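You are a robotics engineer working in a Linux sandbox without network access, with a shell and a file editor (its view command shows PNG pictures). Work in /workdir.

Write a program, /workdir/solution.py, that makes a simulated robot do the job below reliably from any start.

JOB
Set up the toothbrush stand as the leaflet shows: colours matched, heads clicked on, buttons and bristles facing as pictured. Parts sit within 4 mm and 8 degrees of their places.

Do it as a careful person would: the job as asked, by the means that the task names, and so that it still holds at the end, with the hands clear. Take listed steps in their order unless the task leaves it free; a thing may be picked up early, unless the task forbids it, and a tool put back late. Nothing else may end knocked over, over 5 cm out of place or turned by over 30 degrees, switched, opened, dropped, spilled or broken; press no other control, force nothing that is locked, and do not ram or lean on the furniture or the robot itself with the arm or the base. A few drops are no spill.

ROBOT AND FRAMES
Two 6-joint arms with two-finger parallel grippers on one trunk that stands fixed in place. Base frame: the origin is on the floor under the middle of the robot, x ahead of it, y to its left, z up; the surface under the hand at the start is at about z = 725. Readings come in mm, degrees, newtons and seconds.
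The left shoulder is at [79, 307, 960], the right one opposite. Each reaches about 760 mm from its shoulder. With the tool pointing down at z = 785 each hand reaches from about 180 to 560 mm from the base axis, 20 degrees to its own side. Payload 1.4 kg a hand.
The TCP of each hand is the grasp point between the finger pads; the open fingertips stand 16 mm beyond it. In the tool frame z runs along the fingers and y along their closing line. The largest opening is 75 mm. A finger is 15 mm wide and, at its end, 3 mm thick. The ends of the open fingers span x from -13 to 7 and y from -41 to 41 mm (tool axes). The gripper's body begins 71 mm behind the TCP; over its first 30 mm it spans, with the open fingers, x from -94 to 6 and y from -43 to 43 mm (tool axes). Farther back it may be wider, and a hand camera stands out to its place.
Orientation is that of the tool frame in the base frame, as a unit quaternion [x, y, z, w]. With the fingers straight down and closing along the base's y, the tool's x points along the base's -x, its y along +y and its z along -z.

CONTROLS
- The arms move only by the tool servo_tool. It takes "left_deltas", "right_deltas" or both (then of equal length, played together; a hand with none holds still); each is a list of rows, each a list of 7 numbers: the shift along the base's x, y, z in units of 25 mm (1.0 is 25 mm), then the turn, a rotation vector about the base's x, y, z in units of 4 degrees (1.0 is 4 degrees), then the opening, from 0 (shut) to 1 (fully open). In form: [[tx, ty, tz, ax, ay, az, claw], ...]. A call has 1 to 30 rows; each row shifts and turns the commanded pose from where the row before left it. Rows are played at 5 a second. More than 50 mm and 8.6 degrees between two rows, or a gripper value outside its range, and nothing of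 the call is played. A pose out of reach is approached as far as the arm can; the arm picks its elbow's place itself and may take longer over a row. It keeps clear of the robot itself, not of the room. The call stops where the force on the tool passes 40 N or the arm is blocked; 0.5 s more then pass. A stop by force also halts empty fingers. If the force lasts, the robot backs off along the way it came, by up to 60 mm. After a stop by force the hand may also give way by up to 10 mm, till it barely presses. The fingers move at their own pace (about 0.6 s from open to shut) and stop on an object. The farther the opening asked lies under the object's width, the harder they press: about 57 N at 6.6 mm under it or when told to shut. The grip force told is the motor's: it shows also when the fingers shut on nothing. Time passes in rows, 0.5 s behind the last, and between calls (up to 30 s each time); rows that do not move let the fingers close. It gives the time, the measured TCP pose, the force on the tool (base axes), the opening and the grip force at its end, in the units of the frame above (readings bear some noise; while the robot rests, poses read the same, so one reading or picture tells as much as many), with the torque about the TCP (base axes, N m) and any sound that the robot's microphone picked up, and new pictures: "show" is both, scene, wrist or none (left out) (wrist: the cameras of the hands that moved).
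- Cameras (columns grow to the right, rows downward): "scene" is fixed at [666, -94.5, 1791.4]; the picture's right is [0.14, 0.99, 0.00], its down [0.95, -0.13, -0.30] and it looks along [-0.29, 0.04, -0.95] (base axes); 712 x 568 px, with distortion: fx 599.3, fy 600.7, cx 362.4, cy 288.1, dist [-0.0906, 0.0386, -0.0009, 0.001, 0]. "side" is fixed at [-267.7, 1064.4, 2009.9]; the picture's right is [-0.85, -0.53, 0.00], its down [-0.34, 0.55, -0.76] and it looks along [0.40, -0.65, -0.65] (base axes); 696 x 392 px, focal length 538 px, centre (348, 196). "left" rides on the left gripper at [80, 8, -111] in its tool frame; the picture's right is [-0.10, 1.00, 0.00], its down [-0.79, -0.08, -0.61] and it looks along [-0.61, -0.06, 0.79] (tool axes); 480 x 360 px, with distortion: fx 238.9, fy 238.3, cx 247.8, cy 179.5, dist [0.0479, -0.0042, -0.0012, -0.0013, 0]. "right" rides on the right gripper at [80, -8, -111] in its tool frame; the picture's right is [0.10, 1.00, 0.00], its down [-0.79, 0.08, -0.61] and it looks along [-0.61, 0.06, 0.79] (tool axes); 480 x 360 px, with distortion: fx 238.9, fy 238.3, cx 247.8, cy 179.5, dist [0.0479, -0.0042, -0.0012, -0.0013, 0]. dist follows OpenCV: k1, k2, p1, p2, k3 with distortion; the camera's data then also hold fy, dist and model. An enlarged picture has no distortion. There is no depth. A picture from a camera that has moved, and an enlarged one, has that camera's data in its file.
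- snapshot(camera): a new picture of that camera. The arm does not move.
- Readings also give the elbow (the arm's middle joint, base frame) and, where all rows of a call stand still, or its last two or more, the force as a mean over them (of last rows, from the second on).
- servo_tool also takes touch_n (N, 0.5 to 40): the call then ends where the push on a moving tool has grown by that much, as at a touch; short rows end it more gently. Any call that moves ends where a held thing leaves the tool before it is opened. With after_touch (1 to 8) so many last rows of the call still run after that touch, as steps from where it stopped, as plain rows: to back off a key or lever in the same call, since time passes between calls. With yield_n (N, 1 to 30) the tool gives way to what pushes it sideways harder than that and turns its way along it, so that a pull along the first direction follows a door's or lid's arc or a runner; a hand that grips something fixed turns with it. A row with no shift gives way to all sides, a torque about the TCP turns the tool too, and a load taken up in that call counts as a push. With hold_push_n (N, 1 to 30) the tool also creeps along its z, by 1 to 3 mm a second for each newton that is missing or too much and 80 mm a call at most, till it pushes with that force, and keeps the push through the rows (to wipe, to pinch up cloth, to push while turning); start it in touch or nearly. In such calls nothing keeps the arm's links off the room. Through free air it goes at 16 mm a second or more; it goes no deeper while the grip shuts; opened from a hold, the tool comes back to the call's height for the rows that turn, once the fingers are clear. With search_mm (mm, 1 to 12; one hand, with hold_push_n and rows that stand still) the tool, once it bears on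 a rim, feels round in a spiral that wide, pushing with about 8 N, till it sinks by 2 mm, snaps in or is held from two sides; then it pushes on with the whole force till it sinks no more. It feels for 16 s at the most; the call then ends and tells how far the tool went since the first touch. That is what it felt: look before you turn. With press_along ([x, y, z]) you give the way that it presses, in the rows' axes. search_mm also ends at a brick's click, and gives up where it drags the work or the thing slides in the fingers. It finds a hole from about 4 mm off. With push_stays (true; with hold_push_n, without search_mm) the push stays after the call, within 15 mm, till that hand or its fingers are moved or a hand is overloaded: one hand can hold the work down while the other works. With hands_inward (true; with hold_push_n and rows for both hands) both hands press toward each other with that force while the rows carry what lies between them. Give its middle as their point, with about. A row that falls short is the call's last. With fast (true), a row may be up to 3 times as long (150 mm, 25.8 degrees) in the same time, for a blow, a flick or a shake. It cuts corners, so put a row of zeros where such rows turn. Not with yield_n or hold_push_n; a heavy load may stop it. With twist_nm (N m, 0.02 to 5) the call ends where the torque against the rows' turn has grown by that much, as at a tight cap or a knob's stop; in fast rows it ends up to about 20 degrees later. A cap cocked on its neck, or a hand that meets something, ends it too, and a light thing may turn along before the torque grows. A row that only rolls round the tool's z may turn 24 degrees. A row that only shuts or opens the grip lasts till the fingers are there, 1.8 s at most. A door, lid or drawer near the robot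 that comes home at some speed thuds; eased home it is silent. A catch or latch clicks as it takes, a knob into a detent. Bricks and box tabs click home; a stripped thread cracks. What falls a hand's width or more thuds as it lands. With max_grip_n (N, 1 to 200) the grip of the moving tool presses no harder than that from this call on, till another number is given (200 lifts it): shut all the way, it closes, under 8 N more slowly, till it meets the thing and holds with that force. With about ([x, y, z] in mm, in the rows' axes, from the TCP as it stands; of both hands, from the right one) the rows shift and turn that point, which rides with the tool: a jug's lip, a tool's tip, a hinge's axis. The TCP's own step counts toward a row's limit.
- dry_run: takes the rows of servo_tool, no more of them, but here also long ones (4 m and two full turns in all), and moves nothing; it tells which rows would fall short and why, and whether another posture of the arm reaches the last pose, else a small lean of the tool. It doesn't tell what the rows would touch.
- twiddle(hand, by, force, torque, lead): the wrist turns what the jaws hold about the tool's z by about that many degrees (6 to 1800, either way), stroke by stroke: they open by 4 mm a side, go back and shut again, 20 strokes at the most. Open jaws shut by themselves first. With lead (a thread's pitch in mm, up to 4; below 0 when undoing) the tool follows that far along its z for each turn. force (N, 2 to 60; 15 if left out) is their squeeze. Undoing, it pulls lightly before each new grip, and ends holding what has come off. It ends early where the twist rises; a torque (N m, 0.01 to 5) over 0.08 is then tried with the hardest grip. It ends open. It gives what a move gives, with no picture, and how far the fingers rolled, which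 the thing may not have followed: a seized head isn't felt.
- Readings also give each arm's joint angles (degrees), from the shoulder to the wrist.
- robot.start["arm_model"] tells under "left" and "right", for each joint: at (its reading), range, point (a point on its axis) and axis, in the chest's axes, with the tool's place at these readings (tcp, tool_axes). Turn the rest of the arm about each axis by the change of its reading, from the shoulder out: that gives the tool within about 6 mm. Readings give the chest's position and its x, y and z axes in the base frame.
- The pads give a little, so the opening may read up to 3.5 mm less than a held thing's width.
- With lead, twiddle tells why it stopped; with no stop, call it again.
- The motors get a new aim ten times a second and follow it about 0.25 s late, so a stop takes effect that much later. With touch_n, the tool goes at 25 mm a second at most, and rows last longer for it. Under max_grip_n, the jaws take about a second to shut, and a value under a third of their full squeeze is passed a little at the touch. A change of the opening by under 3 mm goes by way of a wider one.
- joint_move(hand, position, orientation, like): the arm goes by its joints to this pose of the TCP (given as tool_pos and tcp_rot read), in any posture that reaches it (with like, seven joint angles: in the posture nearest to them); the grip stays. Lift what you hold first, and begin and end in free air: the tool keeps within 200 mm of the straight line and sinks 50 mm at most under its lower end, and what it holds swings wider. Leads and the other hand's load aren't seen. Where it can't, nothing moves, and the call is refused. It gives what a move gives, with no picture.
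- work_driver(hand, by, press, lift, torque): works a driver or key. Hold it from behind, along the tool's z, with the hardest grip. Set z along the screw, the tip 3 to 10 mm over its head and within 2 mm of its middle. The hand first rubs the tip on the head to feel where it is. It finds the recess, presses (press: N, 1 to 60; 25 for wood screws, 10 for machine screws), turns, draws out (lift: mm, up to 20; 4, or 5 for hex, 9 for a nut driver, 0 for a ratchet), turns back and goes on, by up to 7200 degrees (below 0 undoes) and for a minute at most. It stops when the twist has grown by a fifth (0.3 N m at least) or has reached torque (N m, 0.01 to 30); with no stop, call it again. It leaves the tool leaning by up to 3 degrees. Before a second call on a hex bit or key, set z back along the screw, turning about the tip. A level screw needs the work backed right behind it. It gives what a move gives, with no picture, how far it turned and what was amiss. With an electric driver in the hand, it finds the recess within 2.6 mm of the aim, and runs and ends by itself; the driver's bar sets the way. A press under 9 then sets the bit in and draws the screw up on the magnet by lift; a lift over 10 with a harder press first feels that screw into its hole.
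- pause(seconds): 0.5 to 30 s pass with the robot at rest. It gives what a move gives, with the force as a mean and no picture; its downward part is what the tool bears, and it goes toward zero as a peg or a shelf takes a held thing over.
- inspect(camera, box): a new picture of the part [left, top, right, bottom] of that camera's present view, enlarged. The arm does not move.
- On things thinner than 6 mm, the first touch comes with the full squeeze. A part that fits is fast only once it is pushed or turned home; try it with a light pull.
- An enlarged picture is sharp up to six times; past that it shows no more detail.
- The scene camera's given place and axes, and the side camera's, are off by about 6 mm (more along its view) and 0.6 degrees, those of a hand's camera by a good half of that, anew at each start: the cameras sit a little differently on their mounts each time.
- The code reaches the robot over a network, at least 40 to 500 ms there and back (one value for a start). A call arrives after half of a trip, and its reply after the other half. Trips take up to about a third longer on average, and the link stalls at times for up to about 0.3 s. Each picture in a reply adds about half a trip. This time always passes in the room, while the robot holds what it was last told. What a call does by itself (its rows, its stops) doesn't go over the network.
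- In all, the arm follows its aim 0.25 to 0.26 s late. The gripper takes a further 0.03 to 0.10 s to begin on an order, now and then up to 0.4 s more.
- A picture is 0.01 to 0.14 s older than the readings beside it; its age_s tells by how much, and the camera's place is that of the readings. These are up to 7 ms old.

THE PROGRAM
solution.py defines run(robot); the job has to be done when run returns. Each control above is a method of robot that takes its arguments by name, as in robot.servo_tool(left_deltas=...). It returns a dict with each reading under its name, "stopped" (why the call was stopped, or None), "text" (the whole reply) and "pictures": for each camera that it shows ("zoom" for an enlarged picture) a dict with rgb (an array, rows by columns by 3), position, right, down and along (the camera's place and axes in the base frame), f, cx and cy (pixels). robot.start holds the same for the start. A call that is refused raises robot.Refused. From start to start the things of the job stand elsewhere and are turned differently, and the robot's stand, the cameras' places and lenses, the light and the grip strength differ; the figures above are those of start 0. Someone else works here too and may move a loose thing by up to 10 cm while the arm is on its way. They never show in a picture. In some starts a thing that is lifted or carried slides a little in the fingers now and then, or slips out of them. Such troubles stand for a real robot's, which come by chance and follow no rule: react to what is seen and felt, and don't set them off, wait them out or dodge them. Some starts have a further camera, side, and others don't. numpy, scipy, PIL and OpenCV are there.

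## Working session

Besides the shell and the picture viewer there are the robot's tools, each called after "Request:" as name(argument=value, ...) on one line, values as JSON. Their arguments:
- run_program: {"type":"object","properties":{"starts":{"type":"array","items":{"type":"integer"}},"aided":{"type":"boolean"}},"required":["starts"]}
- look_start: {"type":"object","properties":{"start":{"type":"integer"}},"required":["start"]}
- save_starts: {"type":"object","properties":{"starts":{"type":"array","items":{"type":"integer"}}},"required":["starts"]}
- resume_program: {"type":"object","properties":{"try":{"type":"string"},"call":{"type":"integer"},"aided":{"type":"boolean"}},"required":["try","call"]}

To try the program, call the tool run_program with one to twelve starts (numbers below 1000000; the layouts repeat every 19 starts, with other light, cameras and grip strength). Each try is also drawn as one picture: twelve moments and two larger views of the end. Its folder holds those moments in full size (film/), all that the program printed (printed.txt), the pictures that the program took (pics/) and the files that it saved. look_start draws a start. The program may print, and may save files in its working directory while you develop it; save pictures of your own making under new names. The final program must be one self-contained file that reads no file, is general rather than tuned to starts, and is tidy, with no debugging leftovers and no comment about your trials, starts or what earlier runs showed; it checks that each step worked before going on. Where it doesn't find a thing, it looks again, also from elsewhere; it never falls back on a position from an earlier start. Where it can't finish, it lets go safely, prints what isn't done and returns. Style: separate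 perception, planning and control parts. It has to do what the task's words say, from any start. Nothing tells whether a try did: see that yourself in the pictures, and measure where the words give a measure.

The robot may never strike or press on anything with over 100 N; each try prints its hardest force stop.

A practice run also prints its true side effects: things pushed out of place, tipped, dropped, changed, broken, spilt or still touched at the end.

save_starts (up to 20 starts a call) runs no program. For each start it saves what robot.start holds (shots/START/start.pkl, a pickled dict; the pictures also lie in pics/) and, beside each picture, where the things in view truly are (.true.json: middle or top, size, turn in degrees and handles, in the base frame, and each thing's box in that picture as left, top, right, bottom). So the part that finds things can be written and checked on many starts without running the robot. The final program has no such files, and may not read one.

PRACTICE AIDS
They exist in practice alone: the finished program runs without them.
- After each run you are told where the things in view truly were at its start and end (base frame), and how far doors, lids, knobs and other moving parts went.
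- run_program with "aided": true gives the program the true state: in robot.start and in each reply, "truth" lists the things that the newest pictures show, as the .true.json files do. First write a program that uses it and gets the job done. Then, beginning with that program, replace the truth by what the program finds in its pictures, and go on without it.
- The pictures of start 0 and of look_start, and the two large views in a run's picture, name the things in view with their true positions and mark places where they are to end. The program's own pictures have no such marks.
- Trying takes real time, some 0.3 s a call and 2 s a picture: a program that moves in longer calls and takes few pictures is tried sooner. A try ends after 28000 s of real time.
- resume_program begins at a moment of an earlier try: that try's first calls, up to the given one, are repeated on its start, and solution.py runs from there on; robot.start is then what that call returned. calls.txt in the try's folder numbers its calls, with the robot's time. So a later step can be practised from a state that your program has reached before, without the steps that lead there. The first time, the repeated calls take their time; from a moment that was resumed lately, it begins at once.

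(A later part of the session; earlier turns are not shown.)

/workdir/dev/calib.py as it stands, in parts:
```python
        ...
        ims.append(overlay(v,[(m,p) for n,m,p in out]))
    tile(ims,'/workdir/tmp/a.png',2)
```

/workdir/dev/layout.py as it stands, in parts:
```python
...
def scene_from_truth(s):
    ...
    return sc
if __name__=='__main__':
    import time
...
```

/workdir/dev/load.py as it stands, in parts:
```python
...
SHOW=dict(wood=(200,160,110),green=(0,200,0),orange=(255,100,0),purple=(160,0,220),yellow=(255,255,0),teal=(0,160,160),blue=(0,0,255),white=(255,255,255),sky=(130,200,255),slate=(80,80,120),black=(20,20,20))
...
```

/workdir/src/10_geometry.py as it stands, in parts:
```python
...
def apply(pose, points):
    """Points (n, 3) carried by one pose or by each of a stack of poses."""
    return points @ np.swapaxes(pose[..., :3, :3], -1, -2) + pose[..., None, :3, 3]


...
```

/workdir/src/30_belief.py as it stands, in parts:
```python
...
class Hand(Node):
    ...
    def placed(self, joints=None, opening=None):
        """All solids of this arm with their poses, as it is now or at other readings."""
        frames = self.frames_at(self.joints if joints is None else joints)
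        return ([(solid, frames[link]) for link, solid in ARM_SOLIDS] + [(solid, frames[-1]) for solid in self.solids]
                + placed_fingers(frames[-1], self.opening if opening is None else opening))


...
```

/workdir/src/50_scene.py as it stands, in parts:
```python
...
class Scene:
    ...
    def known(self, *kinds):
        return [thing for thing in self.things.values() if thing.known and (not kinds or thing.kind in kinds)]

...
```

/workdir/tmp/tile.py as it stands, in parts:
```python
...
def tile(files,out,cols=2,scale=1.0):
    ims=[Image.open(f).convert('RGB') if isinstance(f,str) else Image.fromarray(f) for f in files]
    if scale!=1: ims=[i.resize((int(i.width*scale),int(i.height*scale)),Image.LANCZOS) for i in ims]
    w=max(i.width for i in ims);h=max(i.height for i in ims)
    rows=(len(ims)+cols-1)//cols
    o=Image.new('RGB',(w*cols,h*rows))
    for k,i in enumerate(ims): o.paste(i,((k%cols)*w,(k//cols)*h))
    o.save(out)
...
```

View /workdir/tmp/lay_a.png

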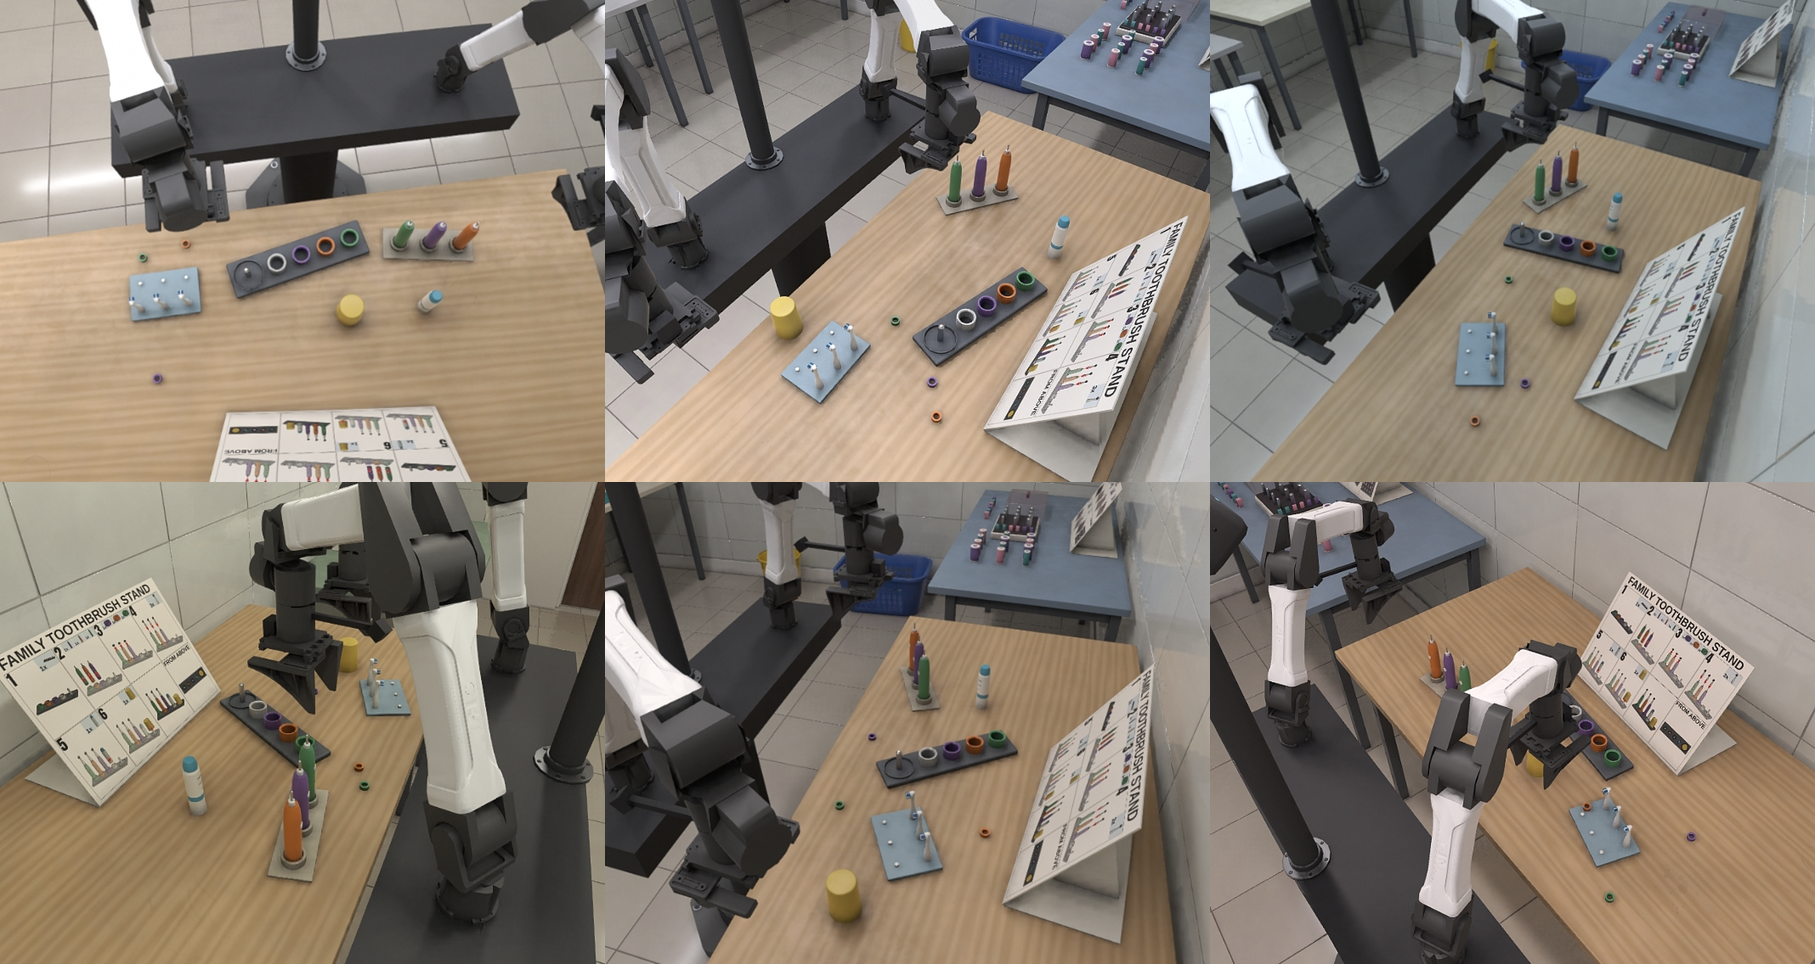

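```bash
cd /workdir; cat > dev/topdown.py <<'EOF'
from layout import *
COL=dict(SHOW,steel=(150,150,150),bristle=(0,0,255),dark=(60,60,60))
def px(p,k=0.42): return np.c_[300-p[:,1]*k, 380-p[:,0]*k]
def draw(sc,title='',extra=(),arms=False):
    im=np.full((380,600,3),(215,190,150),'u1')
    for h in HANDS:
        for r in (480,565,650): cv2.circle(im,tuple(int(v) for v in px(ARM_BASE[h][None])[0]),int(r*.42),(170,150,120),1,cv2.LINE_AA)
    items=[i for t in sc.known() for i in t.placed()]+list(extra)
    if arms: items+=[i for h in sc.hands.values() for i in h.placed()]
    for s,P in sorted(items,key=lambda i:apply(i[1],i[0].points)[:,2].max()):
        poly=cv2.convexHull((px(apply(P,s.points))*16).astype(np.int32)); cv2.fillConvexPoly(im,poly,COL[s.colour],cv2.LINE_AA,4)
    for t in sc.known('handle','head','stand'):
        a=px(apply(t.pose,np.array([[0,0,0],[0,-60 if t.kind=='stand' else -35,0.]]))); cv2.line(im,tuple(map(int,a[0])),tuple(map(int,a[1])),(255,0,0),1,cv2.LINE_AA)
    cv2.putText(im,str(title),(5,20),0,.6,(0,0,0),2); return im
if __name__=='__main__':
    tile([draw(scene_from_truth(s),s) for s in range(0,9)],'/workdir/tmp/a.png',3)
    tile([draw(scene_from_truth(s),s) for s in range(9,19)],'/workdir/tmp/b.png',3)
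EOF
cd dev; python3 topdown.py; cat ../tmp/tile.py
```

```text
import sys, numpy as np
from PIL import Image
def tile(files,out,cols=2,scale=1.0):
    ims=[Image.open(f).convert('RGB') if isinstance(f,str) else Image.fromarray(f) for f in files]
    if scale!=1: ims=[i.resize((int(i.width*scale),int(i.height*scale)),Image.LANCZOS) for i in ims]
    w=max(i.width for i in ims);h=max(i.height for i in ims)
    rows=(len(ims)+cols-1)//cols
    o=Image.new('RGB',(w*cols,h*rows))
    for k,i in enumerate(ims): o.paste(i,((k%cols)*w,(k//cols)*h))
    o.save(out)
if __name__=='__main__':
    tile(sys.argv[4:],sys.argv[1],int(sys.argv[2]),float(sys.argv[3]))
```

View /workdir/tmp/a.png

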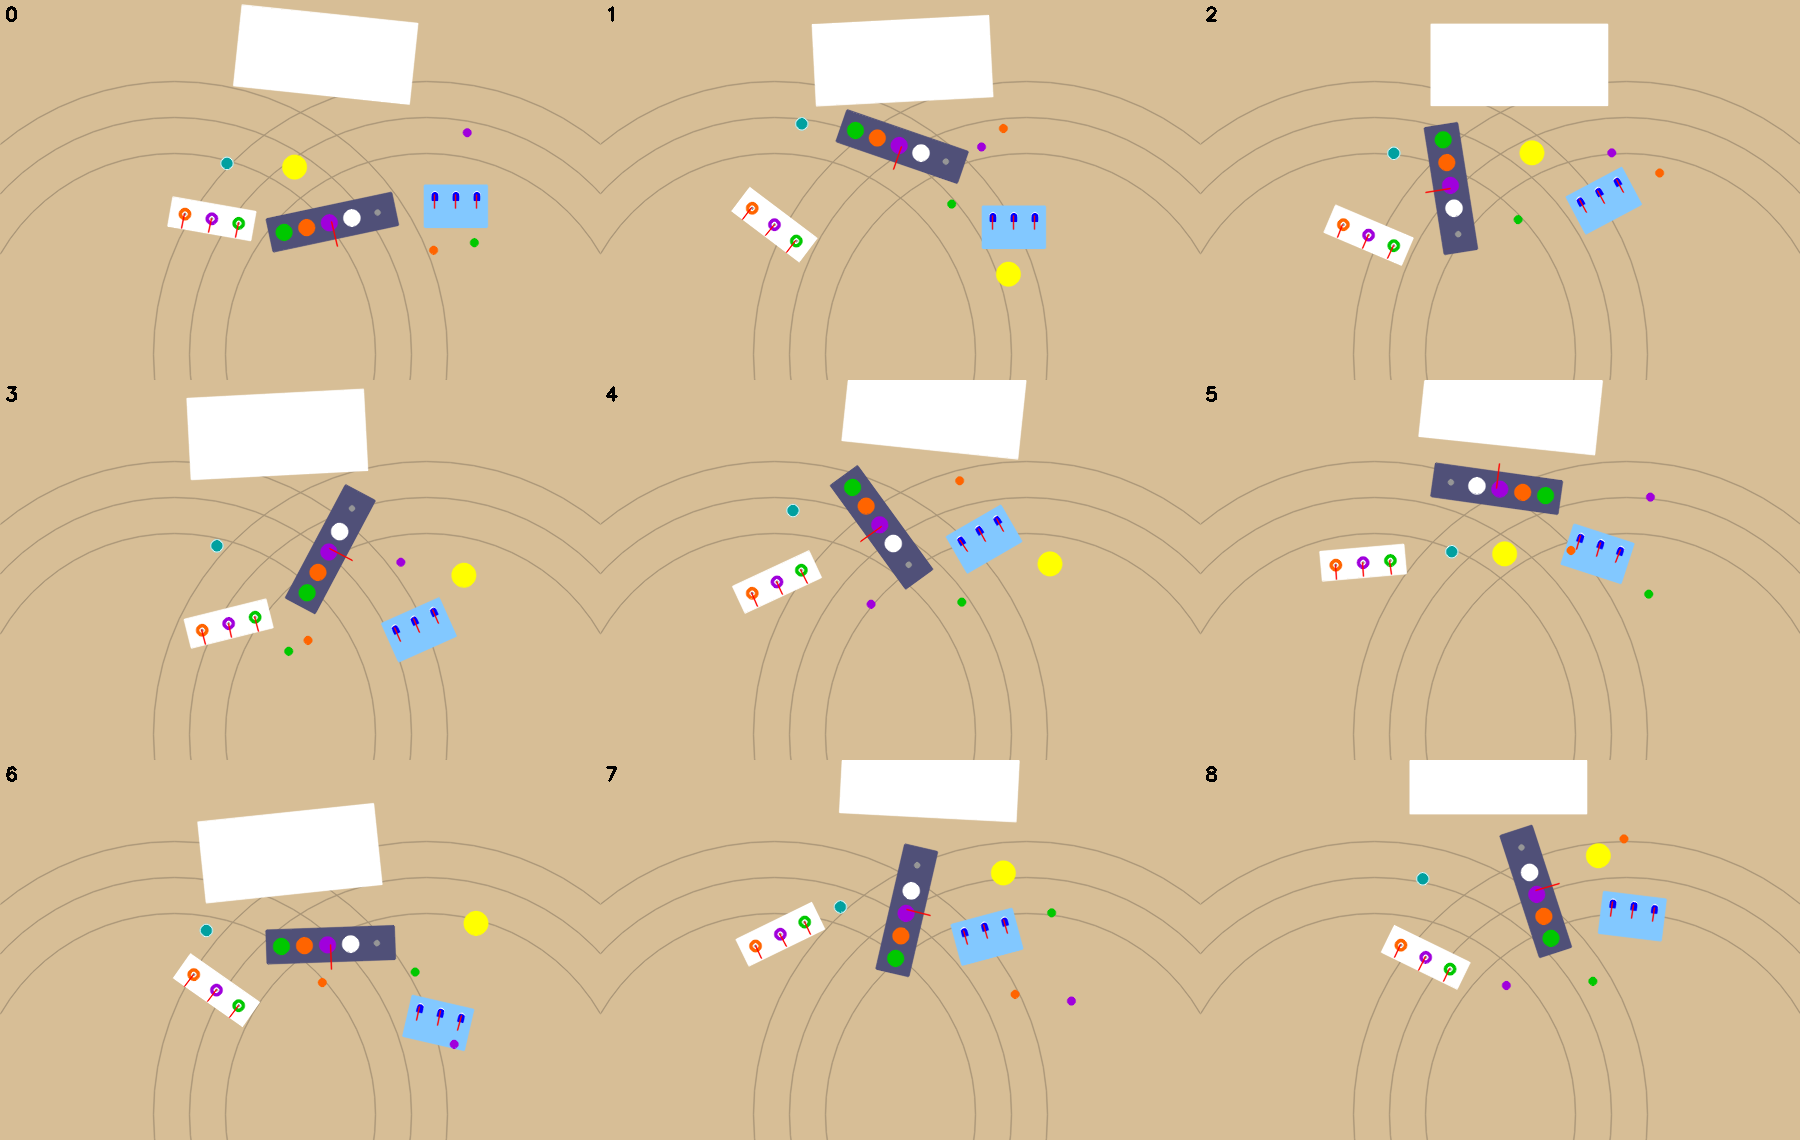

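View /workdir/tmp/b.png

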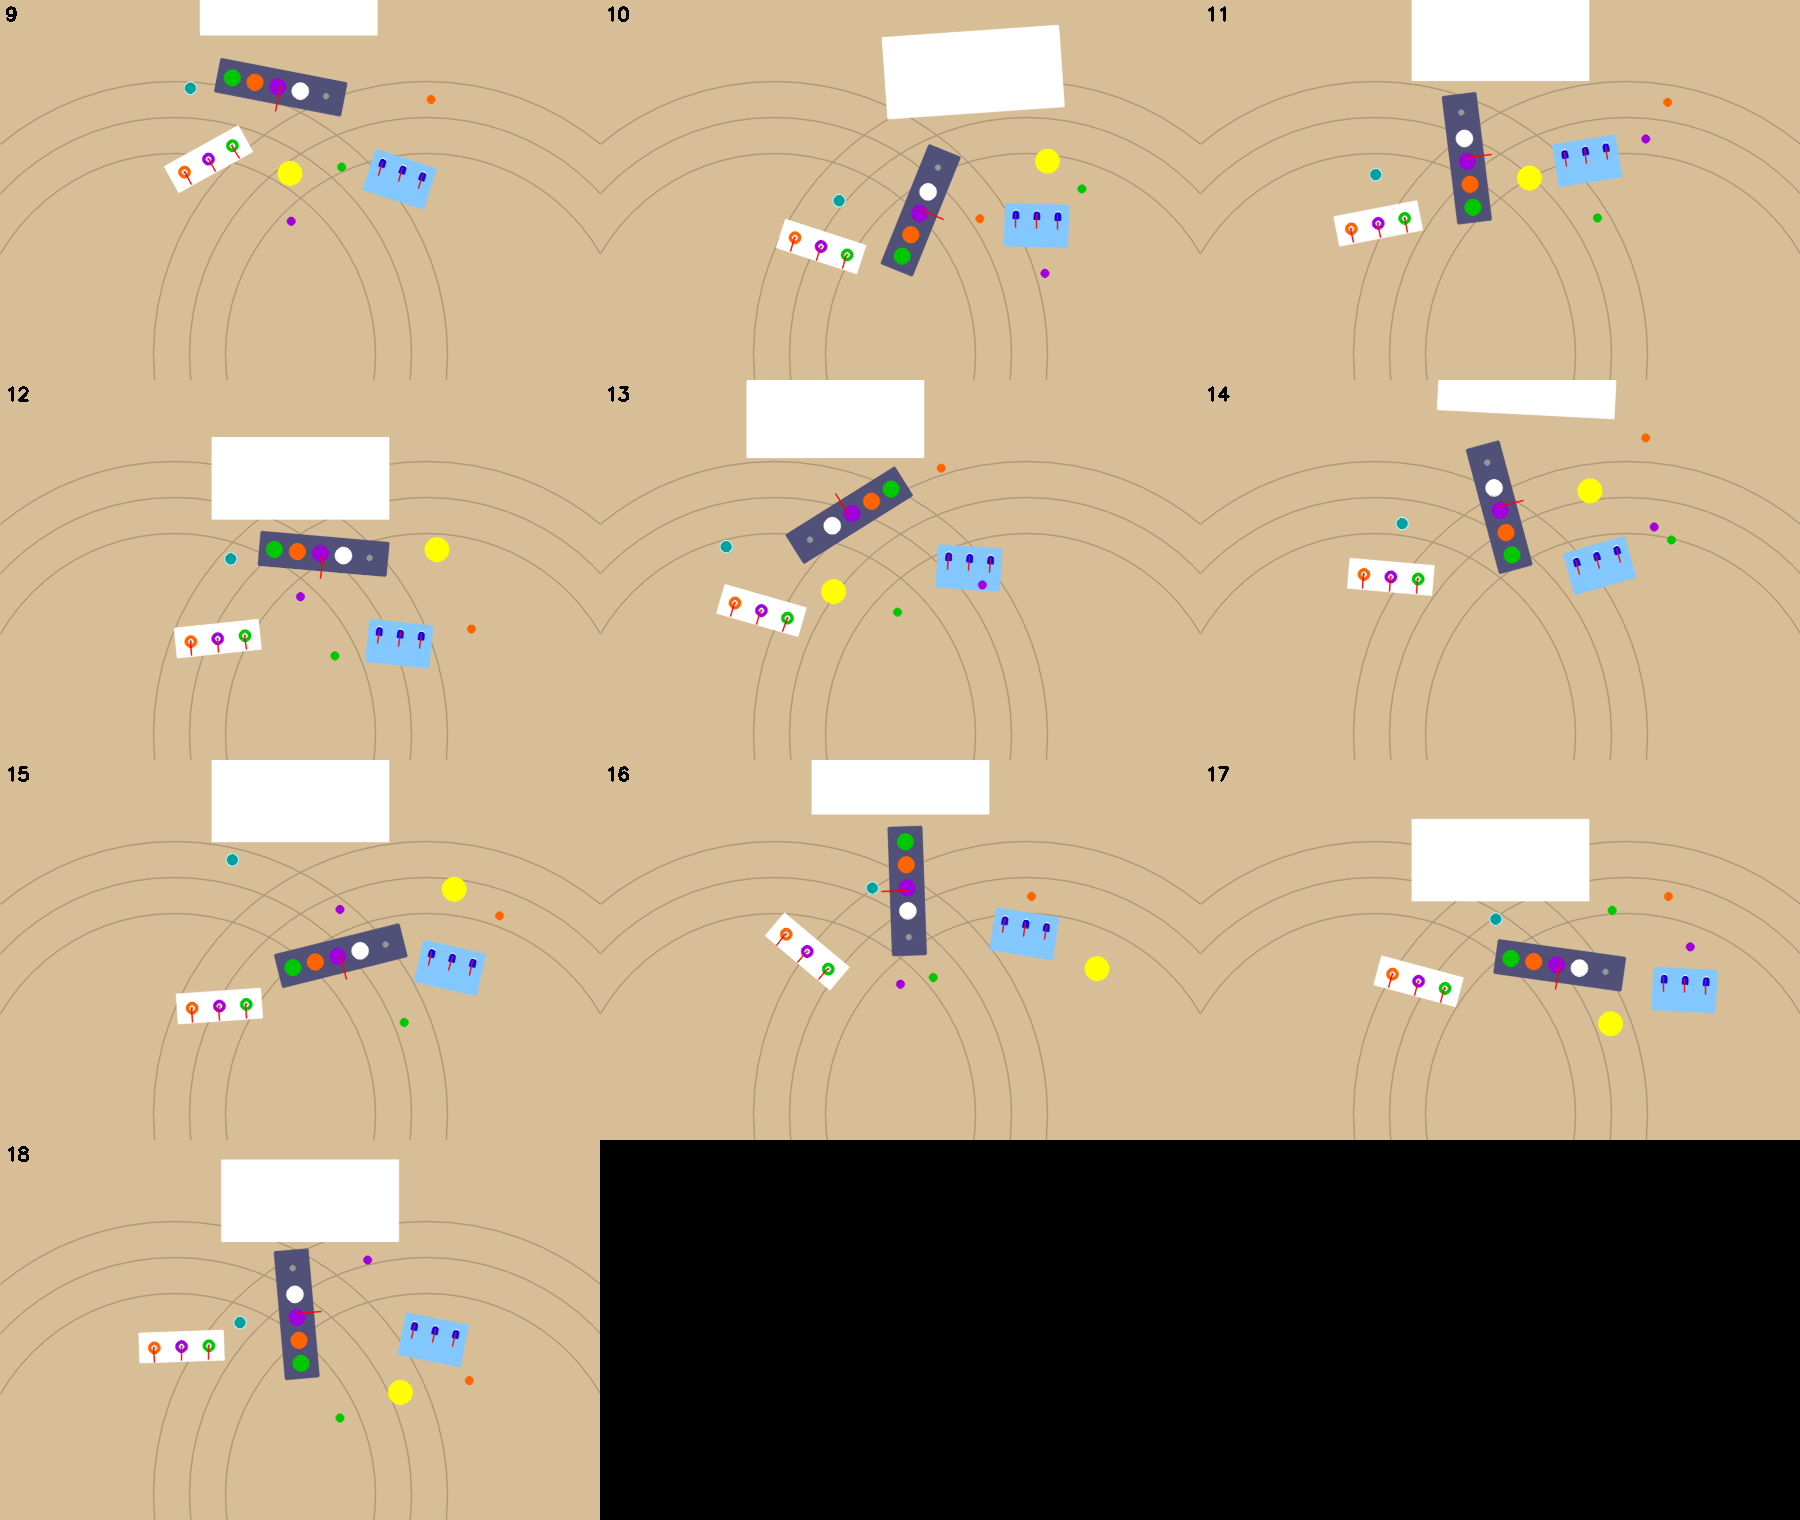

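```bash
cd /workdir; cat dev/offline.py; ls runs | tr '\n' ' '; python3 -c "
import json
for t in json.load(open('shots/0/pics/000_scene.true.json'))['things']: print({k:t[k] for k in t if k!='box'})
" | cut -c1-220
```

```text
from load import *
from calib import truth_things,nodes_from_truth
import time
def errors(sc,s):
    T=nodes_from_truth(truth_things(s)); out=[]
    for t in sc.things.values():
        if t.kind=='leaflet': continue
        if not t.known: out.append(t.name+' ???'); continue
        c=[n for n in T if n.name.split()[0]==t.kind and (t.kind!='handle' or n.name.endswith(t.label))]
        n=min(c,key=lambda n:norm(n.pose[:3,3]-t.pose[:3,3])); d=t.pose[:3,3]-n.pose[:3,3]
        y=wrap(yaw_of(t.pose)-yaw_of(n.pose)) if t.kind in('stand','rack','handle','head') else 0
        out.append(f"{t.name[:2] if t.label else ''}{t.kind[:4]} {d[0]:.0f},{d[1]:.0f},{d[2]:.0f}"+(f" y{y:.0f}" if abs(y)>1.5 else '')+('' if t.faced else ' unfaced')+(' LOST' if t.lost else ''))
    return ' | '.join(out)
if __name__=='__main__':
  for s in map(int,sys.argv[1].split(',')):
    D=pickle.load(open(f'/workdir/runs/008_start{s}/data.pkl','rb')); st=pickle.load(open(f'/workdir/shots/{s}/start.pkl','rb'))
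    sc=Scene(st); t0=time.time(); log=[]
    def see(n,p):
        k={t.name:(t.known,t.pose[:3,3].copy()) for t in sc.things.values()}; sc.see(n,p)
        log.append(n[:2]+':'+','.join(t.name.replace(' ','')[:8]+('!' if k[t.name][0] else '') for t in sc.known() if (not k[t.name][0] or norm(k[t.name][1]-t.pose[:3,3])>25) and t.kind!='head'))
    for n in ('scene','left','right'): see(n,st['pictures'][n])
    for sh in D['shots'][:int(sys.argv[2])]:
        sc.read(sh['read']); see(sh['name'].split('_')[1],sh['pic'])
    for t in sc.known('handle'): sc.settle(t)
    t1=time.time(); b=sc.find_leaflet(); L=sc.things['leaflet'].pose
    print(s,f'{t1-t0:.1f}s {time.time()-t1:.1f}s',' '.join(log)); print('   ',errors(sc,s)); print('    leaflet',round(b,2),L[:2,3],yaw_of(L).round())
    w,wh=sc.plan[1:]/(sc.plan[0]+.05); im=(np.stack([w+wh,w*.6+wh,wh],-1).clip(0,1)*255).astype('u1').copy()
    q=apply(L,np.array([[-210.,0,0],[210,0,0]])); cv2.line(im,*[(int((p[1]+700)/5),int((p[0]-100)/5)) for p in q],(255,0,0),1)
    Image.fromarray(im[::-1,::-1]).save(f'/workdir/tmp/plan{s}.png')
002_start10 003_start16 004_start0 005_start0 006_start14 006_start15 006_start7 008_start0 008_start1 008_start13 008_start14 008_start2 008_start3 008_start4 008_start5 008_start6 008_start7 008_start8 008_start9 009_start0 010_start0 011_start0 012_start0 012_start10 012_start17 012_start19 {'name': 'toothbrush stand', 'centre': [377.0, -76.0, 755.0], 'size': [305.0, 80.0, 60.0], 'yaw': -78.0, 'tilt': 0, 'foot_top_z': [725.0, 785.0]}
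{'name': 'toothbrush handle', 'centre': [374.0, 147.0, 805.0], 'size': [27.0, 27.0, 148.0], 'yaw': -100.0, 'tilt': 0, 'foot_top_z': [731.0, 879.0]}
{'name': 'marker ring', 'centre': [328.0, -414.0, 729.0], 'size': [18.0, 18.0, 8.0], 'yaw': -177.0, 'tilt': 0, 'foot_top_z': [725.0, 733.0]}
{'name': 'toothbrush handle', 'centre': [396.0, 275.0, 805.0], 'size': [27.0, 27.0, 148.0], 'yaw': -100.0, 'tilt': 0, 'foot_top_z': [731.0, 879.0]}
{'name': 'marker ring', 'centre': [310.0, -317.0, 729.0], 'size': [18.0, 18.0, 8.0], 'yaw': 138.0, 'tilt': 0, 'foot_top_z': [725.0, 733.0]}
{'name': 'toothbrush handle', 'centre': [385.0, 211.0, 805.0], 'size': [27.0, 27.0, 148.0], 'yaw': -100.0, 'tilt': 0, 'foot_top_z': [731.0, 879.0]}
{'name': 'marker ring', 'centre': [590.0, -397.0, 729.0], 'size': [18.0, 18.0, 8.0], 'yaw': -113.0, 'tilt': 0, 'foot_top_z': [725.0, 733.0]}
{'name': 'toothpaste dispenser', 'centre': [517.0, 175.0, 783.0], 'size': [28.0, 28.0, 116.0], 'yaw': -85.0, 'tilt': 0, 'foot_top_z': [725.0, 841.0]}
{'name': 'rinsing beaker', 'centre': [508.0, 14.0, 763.0], 'size': [56.0, 56.0, 76.0], 'yaw': -155.0, 'tilt': 0, 'foot_top_z': [725.0, 801.0]}
{'name': 'brush head', 'centre': [440.0, -320.0, 768.0], 'size': [14.0, 20.0, 71.0], 'yaw': -90.0, 'tilt': 0, 'foot_top_z': [733.0, 804.0]}
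{'name': 'brush head', 'centre': [440.0, -370.0, 768.0], 'size': [14.0, 20.0, 71.0], 'yaw': -90.0, 'tilt': 0, 'foot_top_z': [733.0, 804.0]}
{'name': 'brush head', 'centre': [440.0, -420.0, 768.0], 'size': [14.0, 20.0, 71.0], 'yaw': -90.0, 'tilt': 0, 'foot_top_z': [733.0, 804.0]}
{'name': 'handle holder', 'centre': [385.0, 211.0, 735.0], 'size': [200.0, 70.0, 20.0], 'yaw': -100.0, 'tilt': 0, 'foot_top_z': [725.0, 745.0]}
{'name': 'brush head rack', 'centre': [415.0, -370.0, 736.0], 'size': [150.0, 100.0, 22.0], 'yaw': -90.0, 'tilt': 0, 'foot_top_z': [725.0, 747.0]}
```

```bash
cd /workdir; ls tmp/plan*.png; python3 tmp/tile.py tmp/a.png 4 1.5 tmp/plan{0,1,2,3,4,5,6,7,8,9,13,14}.png
```

```text
tmp/plan0.png
tmp/plan1.png
tmp/plan13.png
tmp/plan14.png
tmp/plan2.png
tmp/plan3.png
tmp/plan4.png
tmp/plan5.png
tmp/plan6.png
tmp/plan7.png
tmp/plan8.png
tmp/plan9.png
```

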